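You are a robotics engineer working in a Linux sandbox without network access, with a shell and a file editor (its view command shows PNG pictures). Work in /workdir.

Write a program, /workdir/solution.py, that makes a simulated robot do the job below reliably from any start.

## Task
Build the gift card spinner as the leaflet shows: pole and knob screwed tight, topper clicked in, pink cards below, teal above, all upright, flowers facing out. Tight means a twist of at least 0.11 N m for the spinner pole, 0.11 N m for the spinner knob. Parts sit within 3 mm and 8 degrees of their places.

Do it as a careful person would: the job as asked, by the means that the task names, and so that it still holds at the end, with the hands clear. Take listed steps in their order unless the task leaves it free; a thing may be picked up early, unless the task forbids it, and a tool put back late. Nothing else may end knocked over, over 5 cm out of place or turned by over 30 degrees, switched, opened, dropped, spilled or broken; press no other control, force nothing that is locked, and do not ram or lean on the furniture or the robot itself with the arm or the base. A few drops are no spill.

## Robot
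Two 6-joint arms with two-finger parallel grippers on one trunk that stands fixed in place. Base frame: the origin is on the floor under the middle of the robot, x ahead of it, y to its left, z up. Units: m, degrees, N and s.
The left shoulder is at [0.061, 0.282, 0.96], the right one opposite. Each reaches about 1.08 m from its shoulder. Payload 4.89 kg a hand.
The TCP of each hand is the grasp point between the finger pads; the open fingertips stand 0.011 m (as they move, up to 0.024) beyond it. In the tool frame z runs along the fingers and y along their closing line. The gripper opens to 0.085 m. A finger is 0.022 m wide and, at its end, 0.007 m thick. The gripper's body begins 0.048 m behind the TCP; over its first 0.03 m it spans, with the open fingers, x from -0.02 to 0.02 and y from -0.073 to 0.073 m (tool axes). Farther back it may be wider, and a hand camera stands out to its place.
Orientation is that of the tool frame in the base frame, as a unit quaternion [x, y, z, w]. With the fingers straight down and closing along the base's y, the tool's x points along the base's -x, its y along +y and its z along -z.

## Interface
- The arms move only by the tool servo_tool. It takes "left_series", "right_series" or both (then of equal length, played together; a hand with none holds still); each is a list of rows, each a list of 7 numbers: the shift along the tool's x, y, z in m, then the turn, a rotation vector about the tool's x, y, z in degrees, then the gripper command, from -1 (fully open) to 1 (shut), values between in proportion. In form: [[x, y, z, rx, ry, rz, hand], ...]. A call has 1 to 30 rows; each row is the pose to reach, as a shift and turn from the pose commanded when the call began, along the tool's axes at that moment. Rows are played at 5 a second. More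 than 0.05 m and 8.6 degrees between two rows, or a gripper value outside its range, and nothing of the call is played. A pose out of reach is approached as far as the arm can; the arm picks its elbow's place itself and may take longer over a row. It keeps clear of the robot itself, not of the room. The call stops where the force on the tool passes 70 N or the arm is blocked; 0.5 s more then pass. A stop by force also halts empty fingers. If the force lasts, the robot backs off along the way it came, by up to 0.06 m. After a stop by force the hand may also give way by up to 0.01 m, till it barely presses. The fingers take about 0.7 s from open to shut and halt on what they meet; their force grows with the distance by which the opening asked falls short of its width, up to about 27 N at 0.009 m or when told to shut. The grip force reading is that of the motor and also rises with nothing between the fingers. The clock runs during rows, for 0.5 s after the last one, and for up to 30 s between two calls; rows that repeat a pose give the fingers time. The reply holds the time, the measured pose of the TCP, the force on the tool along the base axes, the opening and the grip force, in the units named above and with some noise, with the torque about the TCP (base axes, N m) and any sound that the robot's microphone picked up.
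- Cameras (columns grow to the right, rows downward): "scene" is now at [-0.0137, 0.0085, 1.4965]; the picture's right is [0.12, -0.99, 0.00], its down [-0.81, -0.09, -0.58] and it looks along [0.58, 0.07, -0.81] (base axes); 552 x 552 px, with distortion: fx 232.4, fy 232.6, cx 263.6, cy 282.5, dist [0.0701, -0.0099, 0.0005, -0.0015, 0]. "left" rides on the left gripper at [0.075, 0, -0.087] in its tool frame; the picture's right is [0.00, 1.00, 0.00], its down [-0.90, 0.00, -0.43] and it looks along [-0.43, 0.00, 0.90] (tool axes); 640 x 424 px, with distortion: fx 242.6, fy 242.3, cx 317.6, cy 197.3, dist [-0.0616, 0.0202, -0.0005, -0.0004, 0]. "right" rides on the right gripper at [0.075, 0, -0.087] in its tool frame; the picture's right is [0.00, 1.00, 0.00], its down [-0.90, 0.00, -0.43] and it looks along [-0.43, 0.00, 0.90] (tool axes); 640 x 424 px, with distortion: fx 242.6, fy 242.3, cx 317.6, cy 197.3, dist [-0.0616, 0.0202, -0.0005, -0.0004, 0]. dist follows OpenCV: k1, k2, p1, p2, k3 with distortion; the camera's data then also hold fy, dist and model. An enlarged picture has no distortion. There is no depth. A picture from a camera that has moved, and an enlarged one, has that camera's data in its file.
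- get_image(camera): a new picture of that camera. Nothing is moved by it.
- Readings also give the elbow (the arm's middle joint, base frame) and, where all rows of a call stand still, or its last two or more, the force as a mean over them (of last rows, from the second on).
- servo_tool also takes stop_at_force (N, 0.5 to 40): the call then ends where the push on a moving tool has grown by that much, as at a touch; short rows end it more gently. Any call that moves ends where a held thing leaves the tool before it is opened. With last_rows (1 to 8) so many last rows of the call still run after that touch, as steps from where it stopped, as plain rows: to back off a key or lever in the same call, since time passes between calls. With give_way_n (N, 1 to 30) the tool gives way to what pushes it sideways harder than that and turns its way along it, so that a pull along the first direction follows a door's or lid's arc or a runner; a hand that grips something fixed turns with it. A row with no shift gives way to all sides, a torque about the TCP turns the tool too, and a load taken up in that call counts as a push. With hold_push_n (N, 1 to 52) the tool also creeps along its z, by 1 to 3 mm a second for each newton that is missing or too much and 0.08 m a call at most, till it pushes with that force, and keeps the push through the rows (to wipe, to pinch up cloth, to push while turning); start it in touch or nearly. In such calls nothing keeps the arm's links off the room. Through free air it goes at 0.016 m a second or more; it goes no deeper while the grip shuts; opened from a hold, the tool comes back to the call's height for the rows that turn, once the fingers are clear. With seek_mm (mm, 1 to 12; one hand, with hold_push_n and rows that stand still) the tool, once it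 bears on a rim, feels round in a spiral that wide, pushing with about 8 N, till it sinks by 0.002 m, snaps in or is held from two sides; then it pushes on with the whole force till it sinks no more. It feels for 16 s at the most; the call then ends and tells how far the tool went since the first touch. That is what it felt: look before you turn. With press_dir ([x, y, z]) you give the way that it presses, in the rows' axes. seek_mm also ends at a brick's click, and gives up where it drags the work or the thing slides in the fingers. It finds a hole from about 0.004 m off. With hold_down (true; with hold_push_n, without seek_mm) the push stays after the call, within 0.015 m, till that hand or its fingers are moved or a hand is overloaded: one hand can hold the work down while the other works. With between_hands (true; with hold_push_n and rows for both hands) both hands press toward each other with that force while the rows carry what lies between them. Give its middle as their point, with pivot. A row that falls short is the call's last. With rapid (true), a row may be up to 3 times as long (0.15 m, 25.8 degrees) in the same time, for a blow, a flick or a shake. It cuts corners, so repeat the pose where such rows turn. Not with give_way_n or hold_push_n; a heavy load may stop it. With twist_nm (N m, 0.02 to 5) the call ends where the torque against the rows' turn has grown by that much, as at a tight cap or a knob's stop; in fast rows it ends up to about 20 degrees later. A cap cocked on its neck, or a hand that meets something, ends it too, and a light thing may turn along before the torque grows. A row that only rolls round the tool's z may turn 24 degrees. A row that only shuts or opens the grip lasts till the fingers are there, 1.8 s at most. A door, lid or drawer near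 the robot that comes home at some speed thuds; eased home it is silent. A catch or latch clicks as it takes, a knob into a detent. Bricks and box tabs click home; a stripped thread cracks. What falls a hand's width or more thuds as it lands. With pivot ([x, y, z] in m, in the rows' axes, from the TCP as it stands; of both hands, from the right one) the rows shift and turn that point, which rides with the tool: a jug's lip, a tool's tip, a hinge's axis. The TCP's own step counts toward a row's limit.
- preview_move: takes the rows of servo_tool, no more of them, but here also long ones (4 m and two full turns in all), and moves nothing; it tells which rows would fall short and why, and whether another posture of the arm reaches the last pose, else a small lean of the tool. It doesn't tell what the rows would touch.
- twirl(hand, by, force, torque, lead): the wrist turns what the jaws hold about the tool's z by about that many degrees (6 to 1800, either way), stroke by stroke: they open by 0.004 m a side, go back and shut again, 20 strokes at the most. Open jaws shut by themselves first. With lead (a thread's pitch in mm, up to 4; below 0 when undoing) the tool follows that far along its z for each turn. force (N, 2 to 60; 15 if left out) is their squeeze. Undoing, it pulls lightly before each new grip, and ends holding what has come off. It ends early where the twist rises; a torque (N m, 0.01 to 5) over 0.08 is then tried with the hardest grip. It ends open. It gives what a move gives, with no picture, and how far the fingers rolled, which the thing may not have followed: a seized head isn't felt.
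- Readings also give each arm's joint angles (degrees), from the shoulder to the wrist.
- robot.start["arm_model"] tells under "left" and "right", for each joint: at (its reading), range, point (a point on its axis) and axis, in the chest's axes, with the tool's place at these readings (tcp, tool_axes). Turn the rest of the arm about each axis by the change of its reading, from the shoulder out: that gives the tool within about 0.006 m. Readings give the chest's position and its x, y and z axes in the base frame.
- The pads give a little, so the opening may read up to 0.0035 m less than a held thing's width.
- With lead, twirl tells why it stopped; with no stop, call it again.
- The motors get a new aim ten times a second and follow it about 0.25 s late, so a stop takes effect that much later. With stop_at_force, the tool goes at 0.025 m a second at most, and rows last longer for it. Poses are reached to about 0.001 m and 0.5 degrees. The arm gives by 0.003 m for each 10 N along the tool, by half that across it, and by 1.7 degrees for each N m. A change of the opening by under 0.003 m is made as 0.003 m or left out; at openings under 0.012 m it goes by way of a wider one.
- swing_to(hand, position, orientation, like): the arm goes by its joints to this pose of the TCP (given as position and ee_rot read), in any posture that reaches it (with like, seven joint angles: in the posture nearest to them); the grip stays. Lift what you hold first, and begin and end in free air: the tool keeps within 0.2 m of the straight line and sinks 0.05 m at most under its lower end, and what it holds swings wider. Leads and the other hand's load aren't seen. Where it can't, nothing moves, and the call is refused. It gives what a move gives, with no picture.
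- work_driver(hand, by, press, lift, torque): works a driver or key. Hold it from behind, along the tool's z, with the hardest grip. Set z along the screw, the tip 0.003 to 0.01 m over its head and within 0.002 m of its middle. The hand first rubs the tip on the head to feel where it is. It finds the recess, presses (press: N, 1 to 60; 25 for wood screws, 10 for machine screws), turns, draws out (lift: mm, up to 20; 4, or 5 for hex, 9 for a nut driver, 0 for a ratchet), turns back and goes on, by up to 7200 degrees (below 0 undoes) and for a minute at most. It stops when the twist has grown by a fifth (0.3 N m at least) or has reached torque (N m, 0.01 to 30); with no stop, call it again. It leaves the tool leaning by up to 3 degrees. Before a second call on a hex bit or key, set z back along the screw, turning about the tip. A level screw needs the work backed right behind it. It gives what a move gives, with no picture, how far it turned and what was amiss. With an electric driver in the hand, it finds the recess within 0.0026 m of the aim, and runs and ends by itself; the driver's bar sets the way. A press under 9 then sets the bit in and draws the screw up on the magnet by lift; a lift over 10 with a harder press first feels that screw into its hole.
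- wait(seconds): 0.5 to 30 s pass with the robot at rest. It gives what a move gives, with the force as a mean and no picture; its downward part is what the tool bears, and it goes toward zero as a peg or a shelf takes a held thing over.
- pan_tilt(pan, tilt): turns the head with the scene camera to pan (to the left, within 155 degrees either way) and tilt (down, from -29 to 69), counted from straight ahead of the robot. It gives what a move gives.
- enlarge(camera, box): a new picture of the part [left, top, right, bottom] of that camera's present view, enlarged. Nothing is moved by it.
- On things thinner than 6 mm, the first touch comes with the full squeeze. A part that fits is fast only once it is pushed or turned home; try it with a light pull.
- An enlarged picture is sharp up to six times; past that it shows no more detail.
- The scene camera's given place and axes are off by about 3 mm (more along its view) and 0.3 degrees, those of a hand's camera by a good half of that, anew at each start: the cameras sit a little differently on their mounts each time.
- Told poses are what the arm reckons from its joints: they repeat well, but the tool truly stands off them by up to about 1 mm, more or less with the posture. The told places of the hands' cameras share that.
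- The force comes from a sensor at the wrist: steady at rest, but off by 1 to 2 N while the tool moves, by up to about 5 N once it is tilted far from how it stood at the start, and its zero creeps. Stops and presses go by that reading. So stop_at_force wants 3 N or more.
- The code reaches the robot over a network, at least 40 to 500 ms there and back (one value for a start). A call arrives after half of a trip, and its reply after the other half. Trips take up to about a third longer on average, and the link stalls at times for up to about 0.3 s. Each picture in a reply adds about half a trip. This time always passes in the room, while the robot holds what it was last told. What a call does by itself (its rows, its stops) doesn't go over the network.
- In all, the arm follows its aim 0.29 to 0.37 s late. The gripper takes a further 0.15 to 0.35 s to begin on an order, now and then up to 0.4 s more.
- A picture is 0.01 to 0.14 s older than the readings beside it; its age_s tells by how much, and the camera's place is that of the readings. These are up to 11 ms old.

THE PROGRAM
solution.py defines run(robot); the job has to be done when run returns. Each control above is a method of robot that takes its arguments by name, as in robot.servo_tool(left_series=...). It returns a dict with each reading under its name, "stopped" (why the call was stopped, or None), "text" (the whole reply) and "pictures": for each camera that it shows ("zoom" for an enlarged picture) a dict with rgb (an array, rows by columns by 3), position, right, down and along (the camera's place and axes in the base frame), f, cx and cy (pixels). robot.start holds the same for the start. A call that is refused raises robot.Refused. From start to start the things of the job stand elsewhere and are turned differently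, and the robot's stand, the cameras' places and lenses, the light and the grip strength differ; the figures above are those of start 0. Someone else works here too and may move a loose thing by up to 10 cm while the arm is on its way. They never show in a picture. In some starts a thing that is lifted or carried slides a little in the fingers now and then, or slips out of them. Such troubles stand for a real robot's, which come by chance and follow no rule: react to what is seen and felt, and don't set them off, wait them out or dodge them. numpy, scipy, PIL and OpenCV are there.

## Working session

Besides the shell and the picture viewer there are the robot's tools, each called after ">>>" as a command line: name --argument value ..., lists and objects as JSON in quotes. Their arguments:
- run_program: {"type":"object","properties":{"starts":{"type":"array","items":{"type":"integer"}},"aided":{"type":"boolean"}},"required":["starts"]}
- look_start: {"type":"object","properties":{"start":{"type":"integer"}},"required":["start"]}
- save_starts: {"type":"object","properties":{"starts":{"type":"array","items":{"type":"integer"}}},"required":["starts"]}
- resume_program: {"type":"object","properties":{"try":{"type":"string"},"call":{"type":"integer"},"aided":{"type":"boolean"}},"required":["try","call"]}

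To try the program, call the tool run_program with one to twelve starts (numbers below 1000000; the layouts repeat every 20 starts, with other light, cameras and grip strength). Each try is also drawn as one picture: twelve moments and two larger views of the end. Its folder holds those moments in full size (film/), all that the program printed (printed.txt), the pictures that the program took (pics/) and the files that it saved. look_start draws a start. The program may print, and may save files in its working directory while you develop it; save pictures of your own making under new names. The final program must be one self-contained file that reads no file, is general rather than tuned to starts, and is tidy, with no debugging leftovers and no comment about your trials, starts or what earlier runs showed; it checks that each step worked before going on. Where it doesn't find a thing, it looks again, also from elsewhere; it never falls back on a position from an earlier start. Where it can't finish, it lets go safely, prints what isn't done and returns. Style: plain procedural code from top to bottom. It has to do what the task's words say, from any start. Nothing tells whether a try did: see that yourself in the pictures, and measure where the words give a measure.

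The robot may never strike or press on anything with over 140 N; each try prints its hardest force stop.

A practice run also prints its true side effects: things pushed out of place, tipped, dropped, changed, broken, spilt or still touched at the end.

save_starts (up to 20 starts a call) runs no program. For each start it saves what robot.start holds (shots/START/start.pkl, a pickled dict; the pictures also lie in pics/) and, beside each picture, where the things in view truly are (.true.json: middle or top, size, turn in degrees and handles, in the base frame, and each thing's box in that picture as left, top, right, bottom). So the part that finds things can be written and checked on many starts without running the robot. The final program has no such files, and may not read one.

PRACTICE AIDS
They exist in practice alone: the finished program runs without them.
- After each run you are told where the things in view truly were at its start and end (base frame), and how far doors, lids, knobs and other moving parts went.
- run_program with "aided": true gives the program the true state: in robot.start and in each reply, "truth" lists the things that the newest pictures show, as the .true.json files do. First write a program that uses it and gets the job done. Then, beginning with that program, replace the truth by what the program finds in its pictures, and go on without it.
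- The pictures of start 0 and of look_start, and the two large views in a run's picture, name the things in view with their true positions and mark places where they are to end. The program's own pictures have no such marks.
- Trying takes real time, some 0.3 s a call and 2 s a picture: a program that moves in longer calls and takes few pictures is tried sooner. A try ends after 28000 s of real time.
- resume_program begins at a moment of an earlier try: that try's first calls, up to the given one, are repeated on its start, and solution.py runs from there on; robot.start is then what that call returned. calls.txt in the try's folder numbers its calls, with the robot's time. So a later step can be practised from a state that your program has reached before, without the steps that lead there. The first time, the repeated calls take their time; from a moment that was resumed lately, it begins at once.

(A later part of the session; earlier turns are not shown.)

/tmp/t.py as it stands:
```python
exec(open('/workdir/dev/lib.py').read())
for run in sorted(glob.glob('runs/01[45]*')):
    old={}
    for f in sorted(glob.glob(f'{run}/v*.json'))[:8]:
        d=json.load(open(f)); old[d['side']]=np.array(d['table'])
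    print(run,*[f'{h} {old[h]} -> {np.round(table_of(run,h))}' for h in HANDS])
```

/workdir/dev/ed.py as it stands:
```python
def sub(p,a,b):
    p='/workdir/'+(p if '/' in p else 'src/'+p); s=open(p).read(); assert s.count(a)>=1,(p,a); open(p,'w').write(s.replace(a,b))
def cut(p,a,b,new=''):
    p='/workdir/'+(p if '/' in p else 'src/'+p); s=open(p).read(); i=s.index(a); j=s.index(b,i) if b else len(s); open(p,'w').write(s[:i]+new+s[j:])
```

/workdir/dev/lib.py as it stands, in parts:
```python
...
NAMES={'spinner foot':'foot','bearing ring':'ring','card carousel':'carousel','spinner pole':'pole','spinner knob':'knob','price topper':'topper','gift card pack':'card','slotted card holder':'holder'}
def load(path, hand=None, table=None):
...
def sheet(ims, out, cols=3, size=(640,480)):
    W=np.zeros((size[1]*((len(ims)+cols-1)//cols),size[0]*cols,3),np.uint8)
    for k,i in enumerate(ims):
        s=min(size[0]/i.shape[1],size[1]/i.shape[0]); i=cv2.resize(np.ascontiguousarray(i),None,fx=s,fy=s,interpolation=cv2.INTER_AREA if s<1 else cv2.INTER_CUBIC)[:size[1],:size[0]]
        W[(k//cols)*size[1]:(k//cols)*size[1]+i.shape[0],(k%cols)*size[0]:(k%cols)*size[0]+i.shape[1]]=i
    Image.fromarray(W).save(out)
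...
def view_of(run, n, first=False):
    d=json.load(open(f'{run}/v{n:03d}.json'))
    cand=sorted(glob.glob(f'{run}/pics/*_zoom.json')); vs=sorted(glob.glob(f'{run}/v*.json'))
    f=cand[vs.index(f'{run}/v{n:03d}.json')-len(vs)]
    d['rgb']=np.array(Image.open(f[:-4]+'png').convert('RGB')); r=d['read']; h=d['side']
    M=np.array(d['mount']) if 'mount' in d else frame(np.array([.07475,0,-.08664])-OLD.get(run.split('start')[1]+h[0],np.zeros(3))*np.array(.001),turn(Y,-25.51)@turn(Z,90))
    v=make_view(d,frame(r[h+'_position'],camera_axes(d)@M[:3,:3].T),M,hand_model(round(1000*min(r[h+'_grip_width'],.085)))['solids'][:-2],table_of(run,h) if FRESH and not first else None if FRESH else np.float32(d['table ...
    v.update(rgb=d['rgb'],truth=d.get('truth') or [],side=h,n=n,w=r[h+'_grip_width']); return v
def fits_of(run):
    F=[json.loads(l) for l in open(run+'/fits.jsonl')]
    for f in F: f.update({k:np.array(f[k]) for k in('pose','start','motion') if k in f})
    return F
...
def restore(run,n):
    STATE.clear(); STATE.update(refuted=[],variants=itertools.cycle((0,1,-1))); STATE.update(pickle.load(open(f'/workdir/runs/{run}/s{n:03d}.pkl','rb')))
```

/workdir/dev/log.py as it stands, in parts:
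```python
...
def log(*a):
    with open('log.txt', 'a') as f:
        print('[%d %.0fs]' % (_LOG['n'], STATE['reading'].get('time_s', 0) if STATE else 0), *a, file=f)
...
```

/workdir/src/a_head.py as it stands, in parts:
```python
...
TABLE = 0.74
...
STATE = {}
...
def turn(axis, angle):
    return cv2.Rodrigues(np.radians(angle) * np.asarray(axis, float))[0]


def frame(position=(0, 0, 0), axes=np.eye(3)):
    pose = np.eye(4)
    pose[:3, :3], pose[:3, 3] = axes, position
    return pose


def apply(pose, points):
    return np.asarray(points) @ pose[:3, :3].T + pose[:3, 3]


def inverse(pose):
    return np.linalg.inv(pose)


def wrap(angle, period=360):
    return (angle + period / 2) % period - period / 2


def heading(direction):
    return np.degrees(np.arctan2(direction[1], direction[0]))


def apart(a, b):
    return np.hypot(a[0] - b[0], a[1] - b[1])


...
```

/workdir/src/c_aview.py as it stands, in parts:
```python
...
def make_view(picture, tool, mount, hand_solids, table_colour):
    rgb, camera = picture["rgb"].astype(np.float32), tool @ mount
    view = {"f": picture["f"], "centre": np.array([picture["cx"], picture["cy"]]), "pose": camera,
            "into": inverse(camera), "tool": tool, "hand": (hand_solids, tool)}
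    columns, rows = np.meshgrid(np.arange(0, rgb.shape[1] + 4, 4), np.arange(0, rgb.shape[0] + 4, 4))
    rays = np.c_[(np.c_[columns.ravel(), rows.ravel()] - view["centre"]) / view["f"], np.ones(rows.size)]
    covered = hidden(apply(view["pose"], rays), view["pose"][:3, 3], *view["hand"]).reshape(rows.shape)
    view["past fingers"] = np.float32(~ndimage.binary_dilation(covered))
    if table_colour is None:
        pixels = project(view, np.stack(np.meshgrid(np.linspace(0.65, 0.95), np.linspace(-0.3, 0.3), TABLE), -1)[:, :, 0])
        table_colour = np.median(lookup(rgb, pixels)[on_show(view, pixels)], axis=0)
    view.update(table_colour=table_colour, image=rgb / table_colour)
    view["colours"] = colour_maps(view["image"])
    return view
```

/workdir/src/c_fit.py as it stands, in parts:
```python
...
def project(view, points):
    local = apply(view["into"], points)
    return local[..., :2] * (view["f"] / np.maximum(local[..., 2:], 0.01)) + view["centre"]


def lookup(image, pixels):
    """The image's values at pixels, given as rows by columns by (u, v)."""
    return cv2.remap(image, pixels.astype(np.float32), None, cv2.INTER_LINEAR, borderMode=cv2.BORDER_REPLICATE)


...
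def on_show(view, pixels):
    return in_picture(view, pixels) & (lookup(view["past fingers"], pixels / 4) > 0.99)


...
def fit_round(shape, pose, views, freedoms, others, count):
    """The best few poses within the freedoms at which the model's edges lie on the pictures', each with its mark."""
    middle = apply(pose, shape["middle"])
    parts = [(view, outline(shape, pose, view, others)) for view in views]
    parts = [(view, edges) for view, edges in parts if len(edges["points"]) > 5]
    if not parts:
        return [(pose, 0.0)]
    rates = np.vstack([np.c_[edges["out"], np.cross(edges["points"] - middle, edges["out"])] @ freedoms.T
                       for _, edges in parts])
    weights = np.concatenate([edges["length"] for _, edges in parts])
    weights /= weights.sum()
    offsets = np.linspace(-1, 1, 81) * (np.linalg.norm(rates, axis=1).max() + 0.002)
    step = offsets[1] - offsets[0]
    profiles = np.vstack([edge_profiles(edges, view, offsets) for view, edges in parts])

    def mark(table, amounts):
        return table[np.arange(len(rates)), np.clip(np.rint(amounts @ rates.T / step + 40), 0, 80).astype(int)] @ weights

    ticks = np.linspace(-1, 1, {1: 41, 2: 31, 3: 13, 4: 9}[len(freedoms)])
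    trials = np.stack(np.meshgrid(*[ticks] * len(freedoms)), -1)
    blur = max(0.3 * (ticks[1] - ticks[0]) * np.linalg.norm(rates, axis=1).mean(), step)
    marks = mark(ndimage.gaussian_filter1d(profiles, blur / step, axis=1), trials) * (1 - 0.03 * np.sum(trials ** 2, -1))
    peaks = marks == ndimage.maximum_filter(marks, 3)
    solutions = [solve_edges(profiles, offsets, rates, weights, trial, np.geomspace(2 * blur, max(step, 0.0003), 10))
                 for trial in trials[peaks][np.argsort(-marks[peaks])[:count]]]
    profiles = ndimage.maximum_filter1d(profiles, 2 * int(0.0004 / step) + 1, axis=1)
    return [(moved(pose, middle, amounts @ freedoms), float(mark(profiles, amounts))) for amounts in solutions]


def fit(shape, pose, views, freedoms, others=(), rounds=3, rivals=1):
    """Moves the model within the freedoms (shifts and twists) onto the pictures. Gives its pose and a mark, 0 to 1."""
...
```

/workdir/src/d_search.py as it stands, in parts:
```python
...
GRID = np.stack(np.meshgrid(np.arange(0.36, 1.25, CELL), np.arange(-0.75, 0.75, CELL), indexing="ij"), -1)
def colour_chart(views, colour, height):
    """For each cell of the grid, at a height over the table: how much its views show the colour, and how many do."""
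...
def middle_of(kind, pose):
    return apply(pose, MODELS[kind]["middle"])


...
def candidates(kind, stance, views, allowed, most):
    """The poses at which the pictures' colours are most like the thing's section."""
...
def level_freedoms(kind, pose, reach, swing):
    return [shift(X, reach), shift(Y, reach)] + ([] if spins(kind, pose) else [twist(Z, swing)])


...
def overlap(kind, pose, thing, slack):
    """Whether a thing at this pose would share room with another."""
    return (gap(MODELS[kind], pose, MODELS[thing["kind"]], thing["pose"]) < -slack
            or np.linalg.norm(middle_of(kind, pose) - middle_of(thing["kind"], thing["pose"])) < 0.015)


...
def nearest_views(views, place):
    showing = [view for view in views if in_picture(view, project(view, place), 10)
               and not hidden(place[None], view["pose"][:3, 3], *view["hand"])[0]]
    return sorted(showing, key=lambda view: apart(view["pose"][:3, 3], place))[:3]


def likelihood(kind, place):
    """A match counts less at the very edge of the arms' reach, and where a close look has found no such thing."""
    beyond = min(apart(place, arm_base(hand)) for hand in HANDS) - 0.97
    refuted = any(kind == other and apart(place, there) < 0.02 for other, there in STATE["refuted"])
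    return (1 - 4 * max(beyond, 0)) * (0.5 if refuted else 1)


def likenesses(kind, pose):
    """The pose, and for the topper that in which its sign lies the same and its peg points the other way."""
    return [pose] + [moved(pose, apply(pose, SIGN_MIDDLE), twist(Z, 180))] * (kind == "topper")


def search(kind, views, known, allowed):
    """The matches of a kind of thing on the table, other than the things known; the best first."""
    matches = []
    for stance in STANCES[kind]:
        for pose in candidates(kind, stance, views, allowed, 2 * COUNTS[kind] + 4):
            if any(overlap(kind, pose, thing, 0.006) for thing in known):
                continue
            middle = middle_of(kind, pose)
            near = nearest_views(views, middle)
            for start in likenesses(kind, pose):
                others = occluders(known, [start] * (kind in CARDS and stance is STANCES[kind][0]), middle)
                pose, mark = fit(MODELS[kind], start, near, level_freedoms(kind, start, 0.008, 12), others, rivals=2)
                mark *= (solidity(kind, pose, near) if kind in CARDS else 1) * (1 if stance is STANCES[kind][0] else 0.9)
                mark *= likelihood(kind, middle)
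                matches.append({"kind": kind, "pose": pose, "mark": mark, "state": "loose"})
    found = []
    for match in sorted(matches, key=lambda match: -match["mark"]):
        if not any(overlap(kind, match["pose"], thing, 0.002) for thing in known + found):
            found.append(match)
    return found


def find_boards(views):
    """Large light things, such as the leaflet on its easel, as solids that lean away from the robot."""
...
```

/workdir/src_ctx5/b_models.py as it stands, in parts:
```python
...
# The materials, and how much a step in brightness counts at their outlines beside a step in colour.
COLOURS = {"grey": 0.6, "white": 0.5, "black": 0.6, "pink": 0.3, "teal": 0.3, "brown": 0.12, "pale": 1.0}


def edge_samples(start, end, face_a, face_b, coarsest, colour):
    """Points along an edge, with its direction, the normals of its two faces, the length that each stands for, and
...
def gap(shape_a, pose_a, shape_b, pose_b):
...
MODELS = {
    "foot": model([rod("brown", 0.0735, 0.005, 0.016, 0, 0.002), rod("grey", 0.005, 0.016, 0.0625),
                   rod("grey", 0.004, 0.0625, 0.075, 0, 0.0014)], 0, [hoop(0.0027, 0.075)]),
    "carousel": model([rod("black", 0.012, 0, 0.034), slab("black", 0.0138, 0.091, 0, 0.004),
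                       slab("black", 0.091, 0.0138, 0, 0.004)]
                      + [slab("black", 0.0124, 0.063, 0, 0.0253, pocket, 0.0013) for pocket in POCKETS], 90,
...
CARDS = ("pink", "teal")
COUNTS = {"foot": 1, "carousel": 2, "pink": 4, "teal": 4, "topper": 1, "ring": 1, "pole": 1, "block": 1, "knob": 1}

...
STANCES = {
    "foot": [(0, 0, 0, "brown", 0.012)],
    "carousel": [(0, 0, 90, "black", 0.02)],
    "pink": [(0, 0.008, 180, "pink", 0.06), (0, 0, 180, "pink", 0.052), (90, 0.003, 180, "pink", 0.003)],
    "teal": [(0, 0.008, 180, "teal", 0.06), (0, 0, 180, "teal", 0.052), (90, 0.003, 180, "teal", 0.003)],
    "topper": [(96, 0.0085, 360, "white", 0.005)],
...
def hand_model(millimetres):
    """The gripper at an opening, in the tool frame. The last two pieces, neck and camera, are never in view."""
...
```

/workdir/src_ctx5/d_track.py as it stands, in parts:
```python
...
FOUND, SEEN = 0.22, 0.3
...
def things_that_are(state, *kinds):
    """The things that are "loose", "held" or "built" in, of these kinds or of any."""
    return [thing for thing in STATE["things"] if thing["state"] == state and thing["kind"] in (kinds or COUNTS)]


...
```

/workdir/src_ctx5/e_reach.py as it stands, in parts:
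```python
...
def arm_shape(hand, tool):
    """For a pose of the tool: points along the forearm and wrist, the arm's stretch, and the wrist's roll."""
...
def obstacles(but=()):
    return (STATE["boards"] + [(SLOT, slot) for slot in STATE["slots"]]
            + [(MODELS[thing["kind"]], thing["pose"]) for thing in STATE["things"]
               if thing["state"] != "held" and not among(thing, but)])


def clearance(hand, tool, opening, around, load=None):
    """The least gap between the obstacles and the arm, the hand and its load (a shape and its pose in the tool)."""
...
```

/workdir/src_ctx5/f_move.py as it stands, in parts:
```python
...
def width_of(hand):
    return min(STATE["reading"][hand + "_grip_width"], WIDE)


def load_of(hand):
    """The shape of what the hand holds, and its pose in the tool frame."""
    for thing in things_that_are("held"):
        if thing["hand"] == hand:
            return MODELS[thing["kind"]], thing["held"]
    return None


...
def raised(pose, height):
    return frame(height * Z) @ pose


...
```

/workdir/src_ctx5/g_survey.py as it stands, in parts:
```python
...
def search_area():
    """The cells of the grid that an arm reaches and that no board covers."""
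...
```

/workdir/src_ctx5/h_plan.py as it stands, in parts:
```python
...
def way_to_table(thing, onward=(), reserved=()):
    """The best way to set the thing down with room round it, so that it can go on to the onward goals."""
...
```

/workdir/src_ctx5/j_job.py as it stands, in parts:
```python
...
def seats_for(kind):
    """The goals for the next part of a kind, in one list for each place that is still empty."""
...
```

```bash
cd /workdir && export OMP_NUM_THREADS=1 OPENBLAS_NUM_THREADS=1 && python3 - <<'E'
exec(open('dev/ed.py').read())
sub('c_aview.py','''"into": inverse(camera), "tool": tool, "hand": (hand_solids, tool)}''','''"into": inverse(camera), "tool": tool, "hand": (hand_solids, tool), "image": rgb}''')
sub('c_aview.py','''project(view, np.stack(np.meshgrid(np.linspace(0.65, 0.95), np.linspace(-0.3, 0.3), TABLE), -1)[:, :, 0])''','''project(view, np.concatenate(np.meshgrid(np.linspace(0.65, 0.95), np.linspace(-0.3, 0.3), TABLE), 2))''')
E
python3 /tmp/t.py
```

```text
runs/014_start0 left [199. 161. 113.] -> [203. 166. 118.] right [172. 143. 102.] -> [166. 138.  98.]
runs/014_start1 left [144. 117.  77.] -> [132. 106.  71.] right [117.  93.  61.] -> [108.  85.  57.]
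runs/014_start3 left [173. 144. 104.] -> [151. 123.  91.] right [174. 143. 104.] -> [160. 131.  96.]
runs/014_start4 left [123.  92.  65.] -> [134. 101.  65.] right [128. 100.  67.] -> [123.  97.  64.]
runs/014_start5 left [140. 107.  70.] -> [138. 107.  70.] right [109.  82.  52.] -> [114.  88.  55.]
runs/014_start7 left [188. 155. 111.] -> [190. 157. 114.] right [198. 169. 124.] -> [202. 173. 128.]
runs/014_start8 left [198. 161. 114.] -> [206. 169. 122.] right [187. 148. 102.] -> [195. 156. 110.]
runs/014_start9 left [206. 173. 120.] -> [196. 165. 115.] right [153. 123.  82.] -> [154. 126.  85.]
runs/015_start0 left [199. 161. 113.] -> [202. 165. 118.] right [172. 143. 102.] -> [166. 138.  98.]
runs/015_start10 left [98. 81. 58.] -> [148. 108.  66.] right [86. 73. 54.] -> [136. 103.  65.]
runs/015_start11 left [170. 142. 102.] -> [163. 137. 100.] right [158. 118.  81.] -> [178. 141.  95.]
runs/015_start12 left [164. 141. 104.] -> [162. 138. 104.] right [161. 140. 105.] -> [156. 134. 102.]
runs/015_start13 left [150. 117.  77.] -> [160. 129.  85.] right [164. 131.  89.] -> [164. 132.  91.]
runs/015_start2 left [121.  87.  62.] -> [135.  99.  64.] right [122.  86.  60.] -> [132.  94.  61.]
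runs/015_start4 left [123.  92.  65.] -> [133. 100.  64.] right [127.  99.  67.] -> [123.  96.  63.]
runs/015_start6 left [139. 114.  81.] -> [124. 102.  73.] right [118.  89.  59.] -> [121.  92.  60.]
```

```bash
cd /workdir && export OMP_NUM_THREADS=1 OPENBLAS_NUM_THREADS=1 && cat > dev/t20.py <<'E'
# t20.py run... : re-runs the first survey; prints marks (error in mm if >4; t: stands on the table, l: lies) / next best
exec(open('/workdir/dev/lib.py').read())
import re
NAMES['sign block']='block'
def first_survey(run):
    for l in open(f'runs/{run}/log.txt'):
        m=re.match(r'\[(\d+) .*search (\w+) (\[[\d, ]+\])',l)
        if m: return [view_of('runs/'+run,n) for n in eval(m[3])]
def describe(k,x,views):
    tr={tuple(x['centre']) for v in views for x in v['truth'] if NAMES.get(x['name'])==('card' if k in CARDS else k)}
    e=min((np.linalg.norm(c-middle_of(k,x['pose'])) for c in tr),default=1)
    return ('%.2f'%x['mark'])[1:]+('' if e<.0045 else '(%d)'%(1000*e))+('' if k not in CARDS else 'l' if x['pose'][2,2]<.9 else 't' if x['pose'][2,3]<.745 else '')
if __name__=='__main__':
  for run in sys.argv[1:]:
    t0=time.time(); views=first_survey(run); STATE.update(things=[],slots=[],refuted=[],boards=find_boards(views)); out=[]
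    for k,count in COUNTS.items():
        F=search(k,views,STATE['things'],search_area()); STATE['things']+=[x for x in F[:count] if x['mark']>FOUND]
        out.append(k[:4]+' '+' '.join(describe(k,x,views) for x in F[:count])+'/'+' '.join(describe(k,x,views) for x in F[count:count+1]))
    print(run[1:3]+run[9:],' | '.join(out),'%.0fs'%(time.time()-t0),flush=True)
E
(python3 dev/t20.py 014_start{1,3,5,7,8,9} 015_start0 > o1.txt &  python3 dev/t20.py 015_start{2,4,6,10,11,12,13} > o2.txt; wait); cat o1.txt o2.txt
```

```text
141 foot .63/.21(265) | caro .59 .58/.21(729) | pink .66 .61 .59 .56/.21(573) | teal .81 .67 .60 .52/.27(363) | topp .72/.61(17) | ring .65/.32(461) | pole .44/.32(484) | bloc .57/.29(347) | knob .69/.13(578) 19s
143 foot .59/.12(219) | caro .57 .55/.20(103) | pink .65 .59 .59 .51/.23(31) | teal .67 .60 .60 .58/.31(352) | topp .68/.61(18) | ring .63/.34(610) | pole .43/.32(947) | bloc .50/.24(665) | knob .74/.11(819) 19s
145 foot .64/.19(622) | caro .57 .55/.22(603) | pink .74 .73 .64 .63/.35(524) | teal .71 .63 .61 .58/.30(43)l | topp .70/.59(18) | ring .65/.38(177) | pole .47/.32(447) | bloc .52/.31(106) | knob .73/.22(580) 16s
147 foot .65/.15(309) | caro .56 .51/.20(104) | pink .68 .58 .58 .56/.23(32) | teal .63 .62 .55 .55/.12(45)l | topp .64/.60(18) | ring .60/.29(411) | pole .44/.31(968) | bloc .53/.26(379) | knob .72/.12(680) 18s
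148 foot .64/.16(622) | caro .56 .54/.22(102) | pink .69 .66 .64 .58/.18(307)t | teal .66 .65 .59 .58/.20(341) | topp .71/.63(20) | ring .61/.36(397) | pole .44/.34(410) | bloc .58/.26(355) | knob .72/.26(711) 18s
149 foot .58/.19(536) | caro .54 .54/.17(102) | pink .70 .70 .66 .60/.33(568) | teal .67 .66 .65 .54/.11(46)l | topp .72/.63(18) | ring .63/.39(614) | pole .45/.29(512) | bloc .57/.29(426) | knob .71/.31(637) 18s
150 foot .63/.15(202) | caro .57 .54/.22(103) | pink .69 .61 .56 .56/.16(308) | teal .69 .68 .55 .43/.23(323) | topp .62/.27(174) | ring .63/.24(449) | pole .46/.28(24) | bloc .53/.31(354) | knob .65/ 17s
152 foot .58/ | caro .59 .58/.22(531) | pink .59 .58 .32(8)t .25(11)t/.18(389) | teal .65 .63 .59 .40(399)/.23(404) | topp .66/.60(18) | ring .68/.28(199) | pole .44/.33(259) | bloc .44/.29(296) | knob .69/ 17s
154 foot .66/.15(348) | caro .62 .55/.21(586) | pink .70 .62 .62 .53/.22(30) | teal .63 .63 .62 .59/.23(281) | topp .65/.58(19) | ring .65/.36(200) | pole .42/.33(202) | bloc .49/.26(531) | knob .59/ 18s
156 foot .60/.19(318) | caro .58 .55/.23(102) | pink .70 .69 .64 .40(8)t/.19(269)t | teal .69 .61 .59 .32(321)/.23(486) | topp .67/.55(19) | ring .67/.37(334) | pole .48/.26(381) | bloc .54/.25(679) | knob .76/.22(1065) 17s
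1510 foot .62/.13(345) | caro .55 .55/.24(634) | pink .66 .61 .61 .59/.26(232) | teal .72 .68 .51 .50/.31(295) | topp .67/.59(17) | ring .63/.24(174) | pole .43/.36(829) | bloc .51/.31(558) | knob .72/.08(728) 19s
1511 foot .63/.15(418) | caro .54 .54/.20(106) | pink .62 .55 .55 .52/.16(413)t | teal .68 .63 .59 .44/.19(430) | topp .63/.56(18) | ring .61/.32(602) | pole .42/.28(352) | bloc .52/.28(631) | knob .77/.23(348) 19s
1512 foot .61/.15(343) | caro .59 .52/.22(103) | pink .78 .62 .58 .48/.19(48)l | teal .55 .54 .53 .50/.17(53)l | topp .60/.55(19) | ring .60/.37(768) | pole .41/.28(324) | bloc .49/.26(333) | knob .66/.27(181) 17s
1513 foot .59/.15(596) | caro .48 .47/.23(263) | pink .72 .66 .56 .39/.18(333)t | teal .58 .52 .50 .48/.26(371) | topp .62/.51(20) | ring .57/.35(390) | pole .36/.31(758) | bloc .50/.35(557) | knob .67/.19(975) 17s
```

```bash
cd /workdir && export OMP_NUM_THREADS=1 OPENBLAS_NUM_THREADS=1 && cat > /tmp/t.py <<'E'
__name__='x'
exec(open('/workdir/dev/t20.py').read())
ims=[]
for run,box in (('015_start2',(.65,.95,.25,.55)),('015_start6',(.65,.95,.25,.55))):
    views=first_survey(run); STATE.update(things=[],slots=[],refuted=[],boards=find_boards(views))
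    for k in CARDS:
        st=STANCES[k][0]; C=candidates(k,st,views,search_area(),12)
        print(run,k,[(np.round(c[:2,3],3).tolist(),round(heading(c[:3,0]))) for c in C])
        ch,cn=colour_chart(views,k,.06); m=(GRID[...,0]>box[0])&(GRID[...,0]<box[1])&(GRID[...,1]>box[2])&(GRID[...,1]<box[3]); i,j=np.nonzero(m)
        ims.append(cv2.resize((255*np.dstack([ch,ch,cn/10])[i.min():i.max(),j.min():j.max()][::-1,::-1]).astype(np.uint8),None,fx=4,fy=4,interpolation=0))
    ims+= [v['rgb'][::-1,::-1] for v in nearest_views(views,np.array([.82,.4,.78]))]
sheet(ims,'m.png',5,(380,300))
E
python3 /tmp/t.py
```

```text
015_start2 pink [([0.756, 0.366], 30), ([0.774, -0.282], 10), ([0.813, 0.432], 110), ([0.834, 0.39], 140), ([0.714, -0.297], 40), ([0.837, 0.417], 20), ([0.732, -0.267], 10), ([1.029, 0.042], 160), ([1.023, 0.075], 40)]
015_start2 teal [([0.687, -0.258], 170), ([0.813, -0.315], 160), ([0.576, -0.636], 20), ([0.579, -0.651], 10), ([0.795, 0.393], 30), ([0.879, 0.423], 110), ([0.849, 0.456], 110), ([0.795, 0.366], 140), ([0.714, -0.654], 150), ([0.543, -0.525], 10), ([0.993, -0.609], 50), ([1.035, -0.648], 50)]
015_start6 pink [([0.708, -0.258], 40), ([0.675, -0.291], 40), ([0.726, 0.384], 0), ([1.05, -0.747], 50), ([0.81, 0.414], 130), ([0.816, 0.375], 140), ([0.975, 0.153], 170)]
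015_start6 teal [([0.639, -0.318], 40), ([0.744, -0.228], 40), ([0.771, 0.39], 0), ([0.546, -0.624], 0), ([0.765, 0.363], 140), ([0.855, 0.375], 110), ([0.855, 0.417], 110), ([0.942, -0.564], 50), ([0.681, -0.636], 160), ([1.014, -0.63], 50)]
```

View /workdir/m.png

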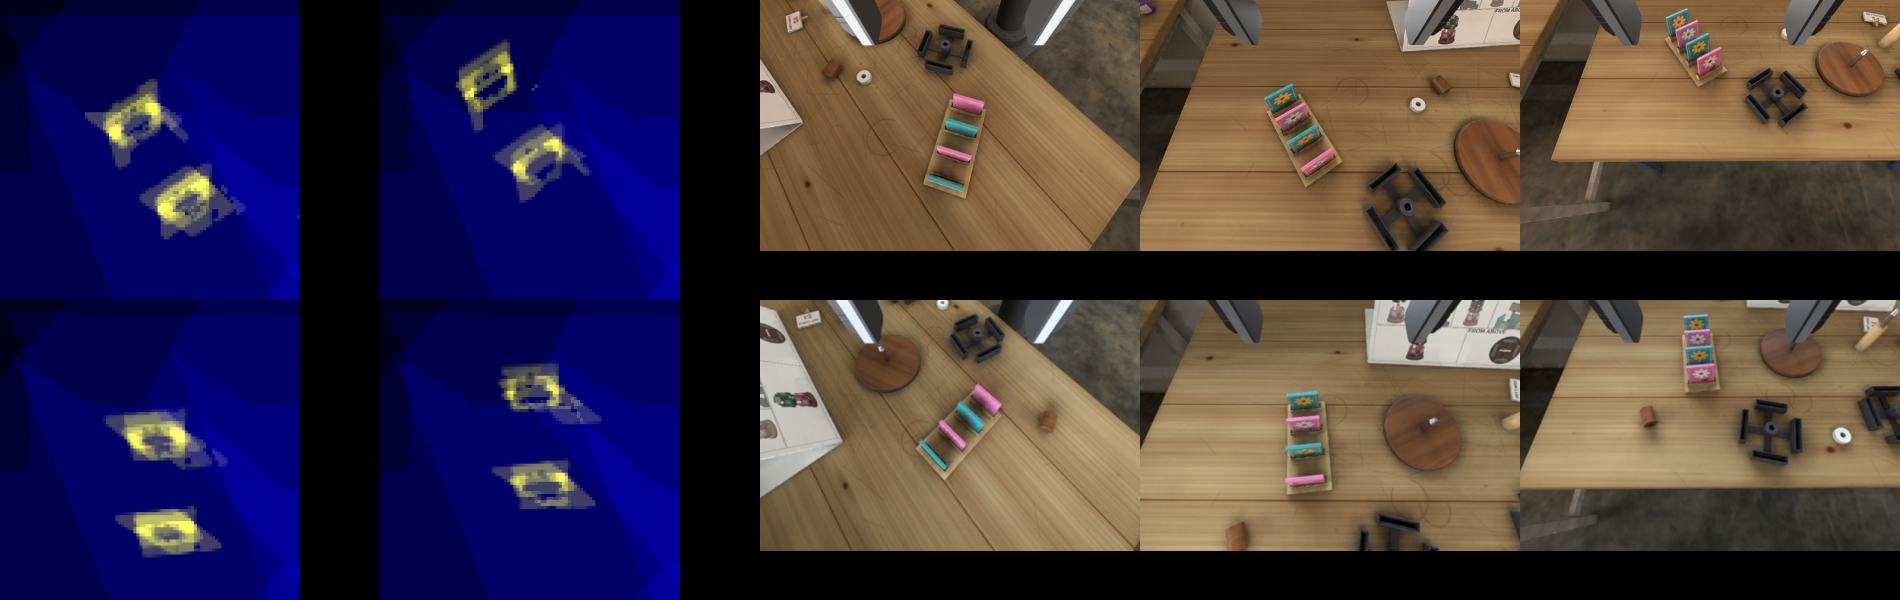

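```bash
cd /workdir && export OMP_NUM_THREADS=1 OPENBLAS_NUM_THREADS=1 && cat > /tmp/t.py <<'E'
__name__='x'
exec(open('/workdir/dev/t20.py').read())
H=[.06,.07,.076,.08,.083]; R={h:[] for h in H}
for run in sys.argv[1:]:
    views=first_survey(run); STATE.update(things=[],slots=[],refuted=[],boards=find_boards(views)); area=search_area()
    tr={tuple(x['centre']):x['yaw'] for v in views for x in v['truth'] if NAMES.get(x['name'])=='card'}
    for h in H:
        C=[(i,c) for k in CARDS for i,c in enumerate(candidates(k,(0,.008,180,k,h),views,area,12))]
        for c,yaw in tr.items():
            i,b=min(C,key=lambda p:apart(p[1][:3,3],c)); R[h].append([1000*apart(b[:3,3],c),abs(wrap(heading(b[:3,1])-yaw,180)),i])
for h in H: r=np.array(R[h]); print(h,len(r),np.median(r,0),np.percentile(r,90,axis=0),r.max(0))
E
(python3 /tmp/t.py 014_start{1,3,5,7,8,9} 015_start0 > o1.txt &  python3 /tmp/t.py 015_start{2,4,6,10,11,12,13} > o2.txt; wait); cat o1.txt o2.txt
```

```text
0.06 56 [5.913 3.    2.   ] [ 9.1463 11.      3.    ] [10.1221 19.      4.    ]
0.07 56 [3.0877 3.     1.5   ] [4.6179 5.     3.    ] [ 5.4354 11.      4.    ]
0.076 56 [2.0562 3.     1.5   ] [3.1662 4.     3.    ] [4.4052 7.     3.    ]
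0.08 56 [1.9636 3.     1.5   ] [3.3614 4.     3.    ] [5.0755 6.     3.    ]
0.083 56 [2.1062 3.     2.    ] [3.5751 4.     3.    ] [5.0095 6.     4.    ]
0.06 56 [6.8561 4.     2.    ] [12.2604 14.      5.    ] [22.0934 77.      7.    ]
0.07 56 [3.0912 2.5    1.5   ] [5.1225 6.     3.    ] [7.1383 7.     3.    ]
0.076 56 [2.2035 2.5    1.5   ] [3.1151 5.     3.    ] [3.5454 6.     3.    ]
0.08 56 [1.972 2.5   2.   ] [3.0323 5.     3.    ] [4.1979 7.     4.    ]
0.083 56 [2.212 2.5   1.5  ] [4.0864 5.     3.    ] [5.8582 7.     4.    ]
```

```bash
cd /workdir && export OMP_NUM_THREADS=1 OPENBLAS_NUM_THREADS=1 && python3 - <<'E'
exec(open('dev/ed.py').read())
for c in ('pink','teal'):
    sub('b_models.py',f'(0, 0.008, 180, "{c}", 0.06), (0, 0, 180, "{c}", 0.052)',f'(0, 0.008, 180, "{c}", 0.077), (0, 0, 180, "{c}", 0.069)')
E
cat > /tmp/t.py <<'E'
__name__='x'
exec(open('/workdir/dev/t20.py').read())
for run in sys.argv[1:]:
    views=first_survey(run); STATE.update(things=[],slots=[],refuted=[],boards=find_boards(views)); area=search_area()
    out=[]
    for x in search('pole',views,[],area)[:4]:
        near=nearest_views(views,middle_of('pole',x['pose'])); f=[]
        for col,zs in (('pale',np.linspace(.01,.07,9)),('pale',np.linspace(.092,.122,9)),('grey',np.linspace(.092,.122,9))):
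            P=apply(x['pose'],zs[:,None]*Z)[None]
            f.append(np.mean(np.concatenate([lookup(v['colours'][col],project(v,P))[on_show(v,project(v,P))] for v in near])))
        out.append(describe('pole',x,views)+'L'*int(x['pose'][2,2]<.9)+' %d:'%len(near)+'/'.join('%d'%(100*a) for a in np.nan_to_num(f)))
    print(run[1:3]+run[9:],' | '.join(out),flush=True)
E
(python3 /tmp/t.py 014_start{1,3,5,7,8,9} 015_start0 > o1.txt 2>/dev/null &  python3 /tmp/t.py 015_start{2,4,6,10,11,12,13} > o2.txt 2>/dev/null; wait); cat o1.txt o2.txt
```

```text
141 .44 3:83/33/58 | .32(484) 1:94/5/0 | .29(292)L 3:84/14/80 | .28(417)L 3:89/0/99
143 .43 3:83/25/70 | .32(947)L 1:94/14/67 | .31(378) 3:56/44/49 | .31(479) 1:60/0/38
145 .47 3:73/18/76 | .32(447)L 1:67/10/74 | .29(26) 3:90/69/4 | .29(424)L 3:68/0/98
147 .44 3:92/21/74 | .31(968)L 1:91/6/82 | .30(67)L 3:94/0/96 | .25(538) 3:91/93/0
148 .44 3:80/38/55 | .32(415) 3:69/41/50 | .29(296)L 3:63/5/84 | .28(405)L 3:63/0/92
149 .45 3:90/27/67 | .32(262)L 3:92/0/98 | .31(327)L 3:73/0/98 | .30(191)L 3:95/0/98
150 .46 3:87/42/52 | .28(24) 3:91/76/16 | .28(204) 3:77/62/2 | .27(438)L 3:86/0/98
152 .44 3:70/23/62 | .33(259) 3:84/47/0 | .31(174) 3:72/64/21 | .30(76)L 3:72/0/99
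154 .42 3:82/27/65 | .33(362)L 3:93/0/98 | .33(202) 3:92/31/2 | .30(284)L 3:69/4/86
156 .48 3:86/34/59 | .31(239)L 3:83/0/99 | .31(144)L 3:88/4/77 | .29(355)L 3:88/2/94
1510 .43 3:82/27/62 | .36(829)L 1:94/1/94 | .31(853)L 1:94/6/86 | .30(230)L 3:59/0/96
1511 .42 3:88/42/51 | .32(214)L 3:94/2/85 | .30(242)L 3:69/0/96 | .28(317)L 3:95/0/91
1512 .41 3:78/42/49 | .33(351)L 3:72/0/97 | .31(271) 3:74/61/33 | .31(431)L 3:70/0/96
1513 .36 3:80/41/54 | .31(758) 1:95/0/0 | .28(242)L 3:94/0/97 | .28(237)L 3:75/1/93
```

```bash
cd /workdir && export OMP_NUM_THREADS=1 OPENBLAS_NUM_THREADS=1 && python3 - <<'E'
exec(open('dev/ed.py').read())
sub('c_fit.py','''    weights = np.concatenate([edges["length"] for _, edges in parts])
''','''    weights = np.concatenate([edges["length"] * np.where(edges["colour"] == PALE, 0.4, 1) for _, edges in parts])
''')
sub('b_models.py','''"brown": 0.12, "pale": 1.0}
''','''"brown": 0.12, "pale": 1.0}
# Pale wood is much like the table, so its edges count less.
PALE = list(COLOURS).index("pale")
''')
sub('d_search.py','''            if any(overlap(kind, pose, thing, 0.006) for thing in known):
''','''            if (any(overlap(kind, pose, thing, 0.006) for thing in known)
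                    or any(gap(MODELS[kind], pose, *board) < -0.003 for board in STATE["boards"])):
''')
sub('b_models.py','"pole": 1, "block": 1, "knob": 1}','"pole": 1, "knob": 1, "block": 1}')
E
(python3 dev/t20.py 014_start{1,3,5,7,8,9} 015_start0 > o1.txt &  python3 dev/t20.py 015_start{2,4,6,10,11,12,13} > o2.txt; wait); cat o1.txt o2.txt
```

```text
141 foot .63/.21(265) | caro .59 .58/.21(729) | pink .71 .65 .61 .61/.22(579) | teal .81 .67 .63 .62/.28(403) | topp .76/.67(17) | ring .65/ | pole .47/.28(484) | knob .69/.44(339) | bloc .57/ 17s
143 foot .59/.12(219) | caro .57 .55/.20(103) | pink .67 .66 .63 .55/.23(31) | teal .75 .71 .69 .61/.21(351)t | topp .71/.67(18) | ring .63/.34(610) | pole .46/.36(948) | knob .74/.34(674) | bloc .50/ 17s
145 foot .64/.19(622) | caro .57 .55/.22(603) | pink .74 .73 .67 .66/.21(509) | teal .76 .67 .65 .61/.30(43)l | topp .75/.65(18) | ring .65/ | pole .50/.32(443) | knob .73/.39(91) | bloc .52/.22(481) 14s
147 foot .65/.15(309) | caro .56 .51/.20(104) | pink .72 .61 .60 .58/.24(31) | teal .67 .64 .64 .62/.11(45)l | topp .67/.65(18) | ring .60/.23(703) | pole .47/.35(967) | knob .72/.37(374) | bloc .53/ 17s
148 foot .64/.16(622) | caro .56 .54/.22(102) | pink .72 .69 .69 .58/.18(32) | teal .68 .65 .63 .61/.16(324) | topp .74/.70(20) | ring .61/.36(397) | pole .48/.34(411) | knob .72/.41(371) | bloc .58/.20(464) 17s
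149 foot .58/.16(845) | caro .54 .54/.17(102) | pink .72 .70 .69 .66/.26(28) | teal .72 .71 .66 .58/.11(46)l | topp .76/.71(18) | ring .63/ | pole .46/.24(512) | knob .71/.40(416) | bloc .57/.24(394) 16s
150 foot .63/.15(202) | caro .57 .54/.22(103) | pink .69 .65 .59 .56/.14(43)l | teal .71 .69 .60 .52/.24(305) | topp .65/.26(445) | ring .63/.24(463) | pole .50/.26(24) | knob .65/.38(352) | bloc .53/ 16s
152 foot .58/ | caro .59 .58/.22(531) | pink .68 .68 .68 .63/.15(44)l | teal .73 .68 .67 .66/.35(396)t | topp .71/.65(18) | ring .68/ | pole .48/.31(182) | knob .69/ | bloc .44/ 15s
154 foot .66/.15(348) | caro .62 .55/.21(586) | pink .75 .67 .64 .57/.21(276) | teal .68 .67 .67 .66/.24(308) | topp .68/.63(19) | ring .65/.27(214) | pole .45/.32(202) | knob .59/.36(541) | bloc .49/ 16s
156 foot .60/.19(318) | caro .58 .55/.23(102) | pink .70 .70 .69 .64/.10(47)l | teal .71 .69 .63 .62/.29(297) | topp .70/.59(19) | ring .67/.37(334) | pole .50/.24(382) | knob .76/.43(675) | bloc .54/.18(440) 15s
1510 foot .62/.13(345) | caro .55 .55/.24(634) | pink .67 .67 .63 .59/.20(32) | teal .76 .71 .57 .57/.26(287) | topp .71/.65(17) | ring .63/.24(174) | pole .45/.42(840) | knob .72/.38(552) | bloc .51/ 17s
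1511 foot .63/.15(418) | caro .54 .54/.20(106) | pink .72 .64 .61 .60/.09(43)l | teal .74 .68 .64 .59/.17(412) | topp .67/.61(18) | ring .61/.32(183) | pole .46/.27(352) | knob .77/.39(637) | bloc .52/ 16s
1512 foot .61/.15(343) | caro .59 .52/.22(103) | pink .78 .67 .62 .51/.19(48)l | teal .61 .59 .57 .54/.18(53)l | topp .63/.59(19) | ring .60/.37(768) | pole .44/.26(333) | knob .66/.34(339) | bloc .49/ 16s
1513 foot .59/.15(596) | caro .48 .47/.23(263) | pink .72 .66 .58 .44/.10(46)l | teal .60 .58 .57 .56/.25(368) | topp .65/.57(20) | ring .57/.34(342) | pole .38/.31(762) | knob .67/.41(570) | bloc .50/.15(476) 15s
```

```bash
cd /workdir && export OMP_NUM_THREADS=1 OPENBLAS_NUM_THREADS=1 && python3 - <<'E'
exec(open('dev/ed.py').read())
sub('d_search.py','''                mark *= likelihood(kind, middle)
''','''                mark *= likelihood(kind, middle) * (1 if len(near) > 1 else 0.8)
''')
E
cat > /tmp/t.py <<'E'
exec(open('/workdir/dev/lib.py').read())
for run in sorted(glob.glob('runs/01[45]*')):
    seen=set(); out=[]
    for f in fits_of(run):
        b=f['before'][f['first']]; n=f['views'][0]
        if b['kind']!='topper' or b['state']!='loose' or len(f['views'])>1 or b['pose'][2][2]>.9 or np.linalg.norm(f['freedoms'][0])<.01 or n in seen: continue
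        seen.add(n); v=view_of(run,n); pose=f['motion']@np.array(b['pose'])
        out.append('/'.join('%.2f'%fit(MODELS['topper'],s,[v],level_freedoms('topper',pose,.008,8))[1] for s in likenesses('topper',pose)))
    print(run,out)
E
python3 /tmp/t.py
```

```text
runs/014_start0 []
runs/014_start1 []
runs/014_start3 ['0.84/0.70']
runs/014_start4 []
runs/014_start5 []
runs/014_start7 ['0.75/0.64']
runs/014_start8 ['0.84/0.72']
runs/014_start9 ['0.71/0.49']
runs/015_start0 ['0.59/0.41', '0.84/0.70']
runs/015_start10 []
runs/015_start11 ['0.80/0.53']
runs/015_start12 ['0.81/0.50']
runs/015_start13 ['0.86/0.52']
runs/015_start2 ['0.69/0.42', '0.74/0.61', '0.72/0.51']
runs/015_start4 []
runs/015_start6 ['0.55/0.40', '0.84/0.50']
```

```bash
cd /workdir && export OMP_NUM_THREADS=1 OPENBLAS_NUM_THREADS=1 && cat > /tmp/t.py <<'E'
exec(open('/workdir/dev/lib.py').read())
restore('015_start4',384)
k=things_that_are('held')[0]; w=way_to_table(k,sum(seats_for('knob'),[]))
h='right'; goal=raised(w['tool'],w['rise']); load=load_of(h); op=width_of(h); around=obstacles()
for dz in (0,.05,.1,.15,.2):
    p=raised(goal,dz); c=[clearance(h,p,op,[o],load) for o in around]; i=np.argmin(c); print(dz,c[i],i,len(STATE['boards']),around[i][1][:3,3], gap(hand_model(28),p,*around[i]))
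print(arm_shape(h,raised(goal,.15))[0])
t=time.time(); [clearance(h,goal,op,around,load) for _ in range(100)]; print((time.time()-t)*10,'ms')
E
python3 /tmp/t.py; cat > /tmp/t2.py <<'E'
exec(open('/workdir/dev/lib.py').read())
def share(pose,view,lo,hi):
    side = np.sign(apply(inverse(pose), view["pose"][:3, 3])[0])
    points = [[(0.003 * side, y, z) for z in np.linspace(lo,hi, 25)] for y in np.linspace(-0.02, 0.02, 25)]
    logs = np.log(lookup(view["image"], project(view, apply(pose, points))) + 0.03)
    hue = logs[..., 0] - logs[..., 1]
    return np.mean(np.abs(hue - np.median(hue[[0, -1]])) > 0.25)
R={}
for run in sorted(glob.glob('runs/01[45]*'))[::2]+['runs/015_start4']:
    last={}
    for f in fits_of(run):
        b=f['before'][f['first']]; n=f['views'][0]
        if b['kind'] in CARDS and len(f['views'])==1 and f['mark']>.5 and (b['state']=='held' or np.linalg.norm(f['freedoms'][0])>.01): last[n]=(b['kind'],b['state'],f['motion']@np.array(b['pose']))
    for n,(k,st,pose) in last.items():
        v=view_of(run,n); x=apply(inverse(pose),v['pose'][:3,3])[0]; oe=pose @ frame(0.076 * Z, turn(X, 180))
        R.setdefault((k,st,'front' if x>0 else 'back'),[]).append([abs(x),share(pose,v,.028,.066),share(pose,v,.046,.066),share(oe,v,.028,.066),share(oe,v,.046,.066)])
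for k,r in sorted(R.items()): r=np.array(r); print(k,len(r),'min',np.round(r.min(0),2),'med',np.round(np.median(r,0),2),'max',np.round(r.max(0),2))
E
python3 /tmp/t2.py
```

```text
0 0.021231026071863703 0 2 [0. 0. 0.] 0.0704229187167564
0.05 0.014967311071863686 0 2 [0. 0. 0.] 0.06808803650756295
0.1 0.008703596071863696 0 2 [0. 0. 0.] 0.05894529425260983
0.15 0.0024398810718636796 0 2 [0. 0. 0.] 0.07058479955291144
0.2 0.035473097399235126 0 2 [0. 0. 0.] 0.035473097399235126
[[ 0.302  -0.1931  1.2258]
 [ 0.3355 -0.1629  1.2067]
 [ 0.3691 -0.1327  1.1877]
 [ 0.4027 -0.1026  1.1687]
 [ 0.4363 -0.0724  1.1496]
 [ 0.4699 -0.0422  1.1306]
 [ 0.5034 -0.012   1.1115]
 [ 0.537   0.0182  1.0925]
 [ 0.5706  0.0483  1.0735]
 [ 0.5292  0.0945  1.0735]
 [ 0.4877  0.1406  1.0735]
 [ 0.5574  0.2032  1.1083]]
1.4572501182556152 ms
('pink', 'held', 'back') 6 min [0.06 0.   0.   0.   0.  ] med [0.06 0.   0.   0.   0.  ] max [0.13 0.   0.   0.   0.  ]
('pink', 'held', 'front') 36 min [0.09 0.41 0.53 0.23 0.13] med [0.09 0.43 0.55 0.25 0.14] max [0.1  0.47 0.61 0.26 0.14]
('pink', 'loose', 'back') 14 min [0.05 0.   0.   0.   0.  ] med [0.06 0.   0.   0.   0.  ] max [0.15 0.   0.   0.01 0.02]
('pink', 'loose', 'front') 67 min [0.08 0.41 0.53 0.24 0.13] med [0.09 0.43 0.54 0.29 0.19] max [0.09 0.47 0.61 0.48 0.5 ]
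('teal', 'held', 'front') 24 min [0.07 0.49 0.63 0.26 0.1 ] med [0.08 0.54 0.66 0.3  0.14] max [0.08 0.67 0.77 0.59 0.48]
('teal', 'loose', 'front') 44 min [0.07 0.48 0.62 0.29 0.14] med [0.07 0.53 0.65 0.46 0.38] max [0.08 0.69 0.79 0.73 0.8 ]
```

```bash
cd /workdir && export OMP_NUM_THREADS=1 OPENBLAS_NUM_THREADS=1 && cat > /tmp/t.py <<'E'
__name__='x'
exec(open('/workdir/dev/t20.py').read())
for run in sys.argv[1:]:
    B=find_boards(first_survey(run)); out=[]
    for s,_ in B:
        c=s['pieces'][0]['corners']; c=c[c[:,2]<.75]; out.append('x%.2f..%.2f y%.2f..%.2f'%(c[:,0].min(),c[:,0].max(),c[:,1].min(),c[:,1].max()))
    print(run,out)
E
(python3 /tmp/t.py 014_start{1,3,5,7,8,9} 015_start0 > o1.txt 2>/dev/null &  python3 /tmp/t.py 015_start{2,4,6,10,11,12,13} > o2.txt 2>/dev/null; wait); cat o1.txt o2.txt; python3 - <<'E'
import glob,json
for s in range(20):
    T={}
    for f in glob.glob(f'shots/{s}/pics/*.true.json')+glob.glob(f'shots/{s}/*.true.json'):
        d=json.load(open(f)); d=d if isinstance(d,list) else d.get('things',d)
        for t in d:
            if 'leaf' in t['name']: T=t
    print(s,T.get('centre'),T.get('size'),T.get('yaw'),end=' | ')
E
```

```text
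014_start1 ['x0.97..1.25 y-0.15..0.36']
014_start3 ['x0.99..1.25 y-0.14..0.31']
014_start5 ['x0.88..1.25 y-0.26..0.28']
014_start7 ['x0.93..1.25 y-0.38..0.10']
014_start8 ['x0.91..1.22 y-0.14..0.31']
014_start9 ['x0.89..1.22 y-0.43..0.10', 'x1.20..1.25 y0.11..0.26']
015_start0 ['x1.04..1.25 y-0.14..0.34']
015_start2 ['x1.02..1.25 y-0.27..0.18']
015_start4 ['x0.36..0.50 y-0.58..-0.38', 'x0.36..0.52 y0.37..0.69', 'x1.03..1.25 y-0.24..0.21']
015_start6 ['x0.96..1.25 y-0.17..0.28']
015_start10 ['x0.36..0.46 y-0.58..-0.38', 'x0.36..0.47 y0.38..0.58', 'x1.05..1.25 y-0.16..0.29']
015_start11 ['x1.00..1.25 y-0.13..0.24', 'x1.04..1.25 y-0.22..-0.10']
015_start12 ['x1.02..1.19 y-0.04..0.15', 'x1.03..1.23 y-0.32..-0.02']
015_start13 ['x0.93..1.25 y-0.20..0.27']
0 None None None | 1 None None None | 2 None None None | 3 None None None | 4 None None None | 5 None None None | 6 None None None | 7 None None None | 8 None None None | 9 None None None | 10 None None None | 11 None None None | 12 None None None | 13 None None None | 14 None None None | 15 None None None | 16 None None None | 17 None None None | 18 None None None | 19 None None None | 
```

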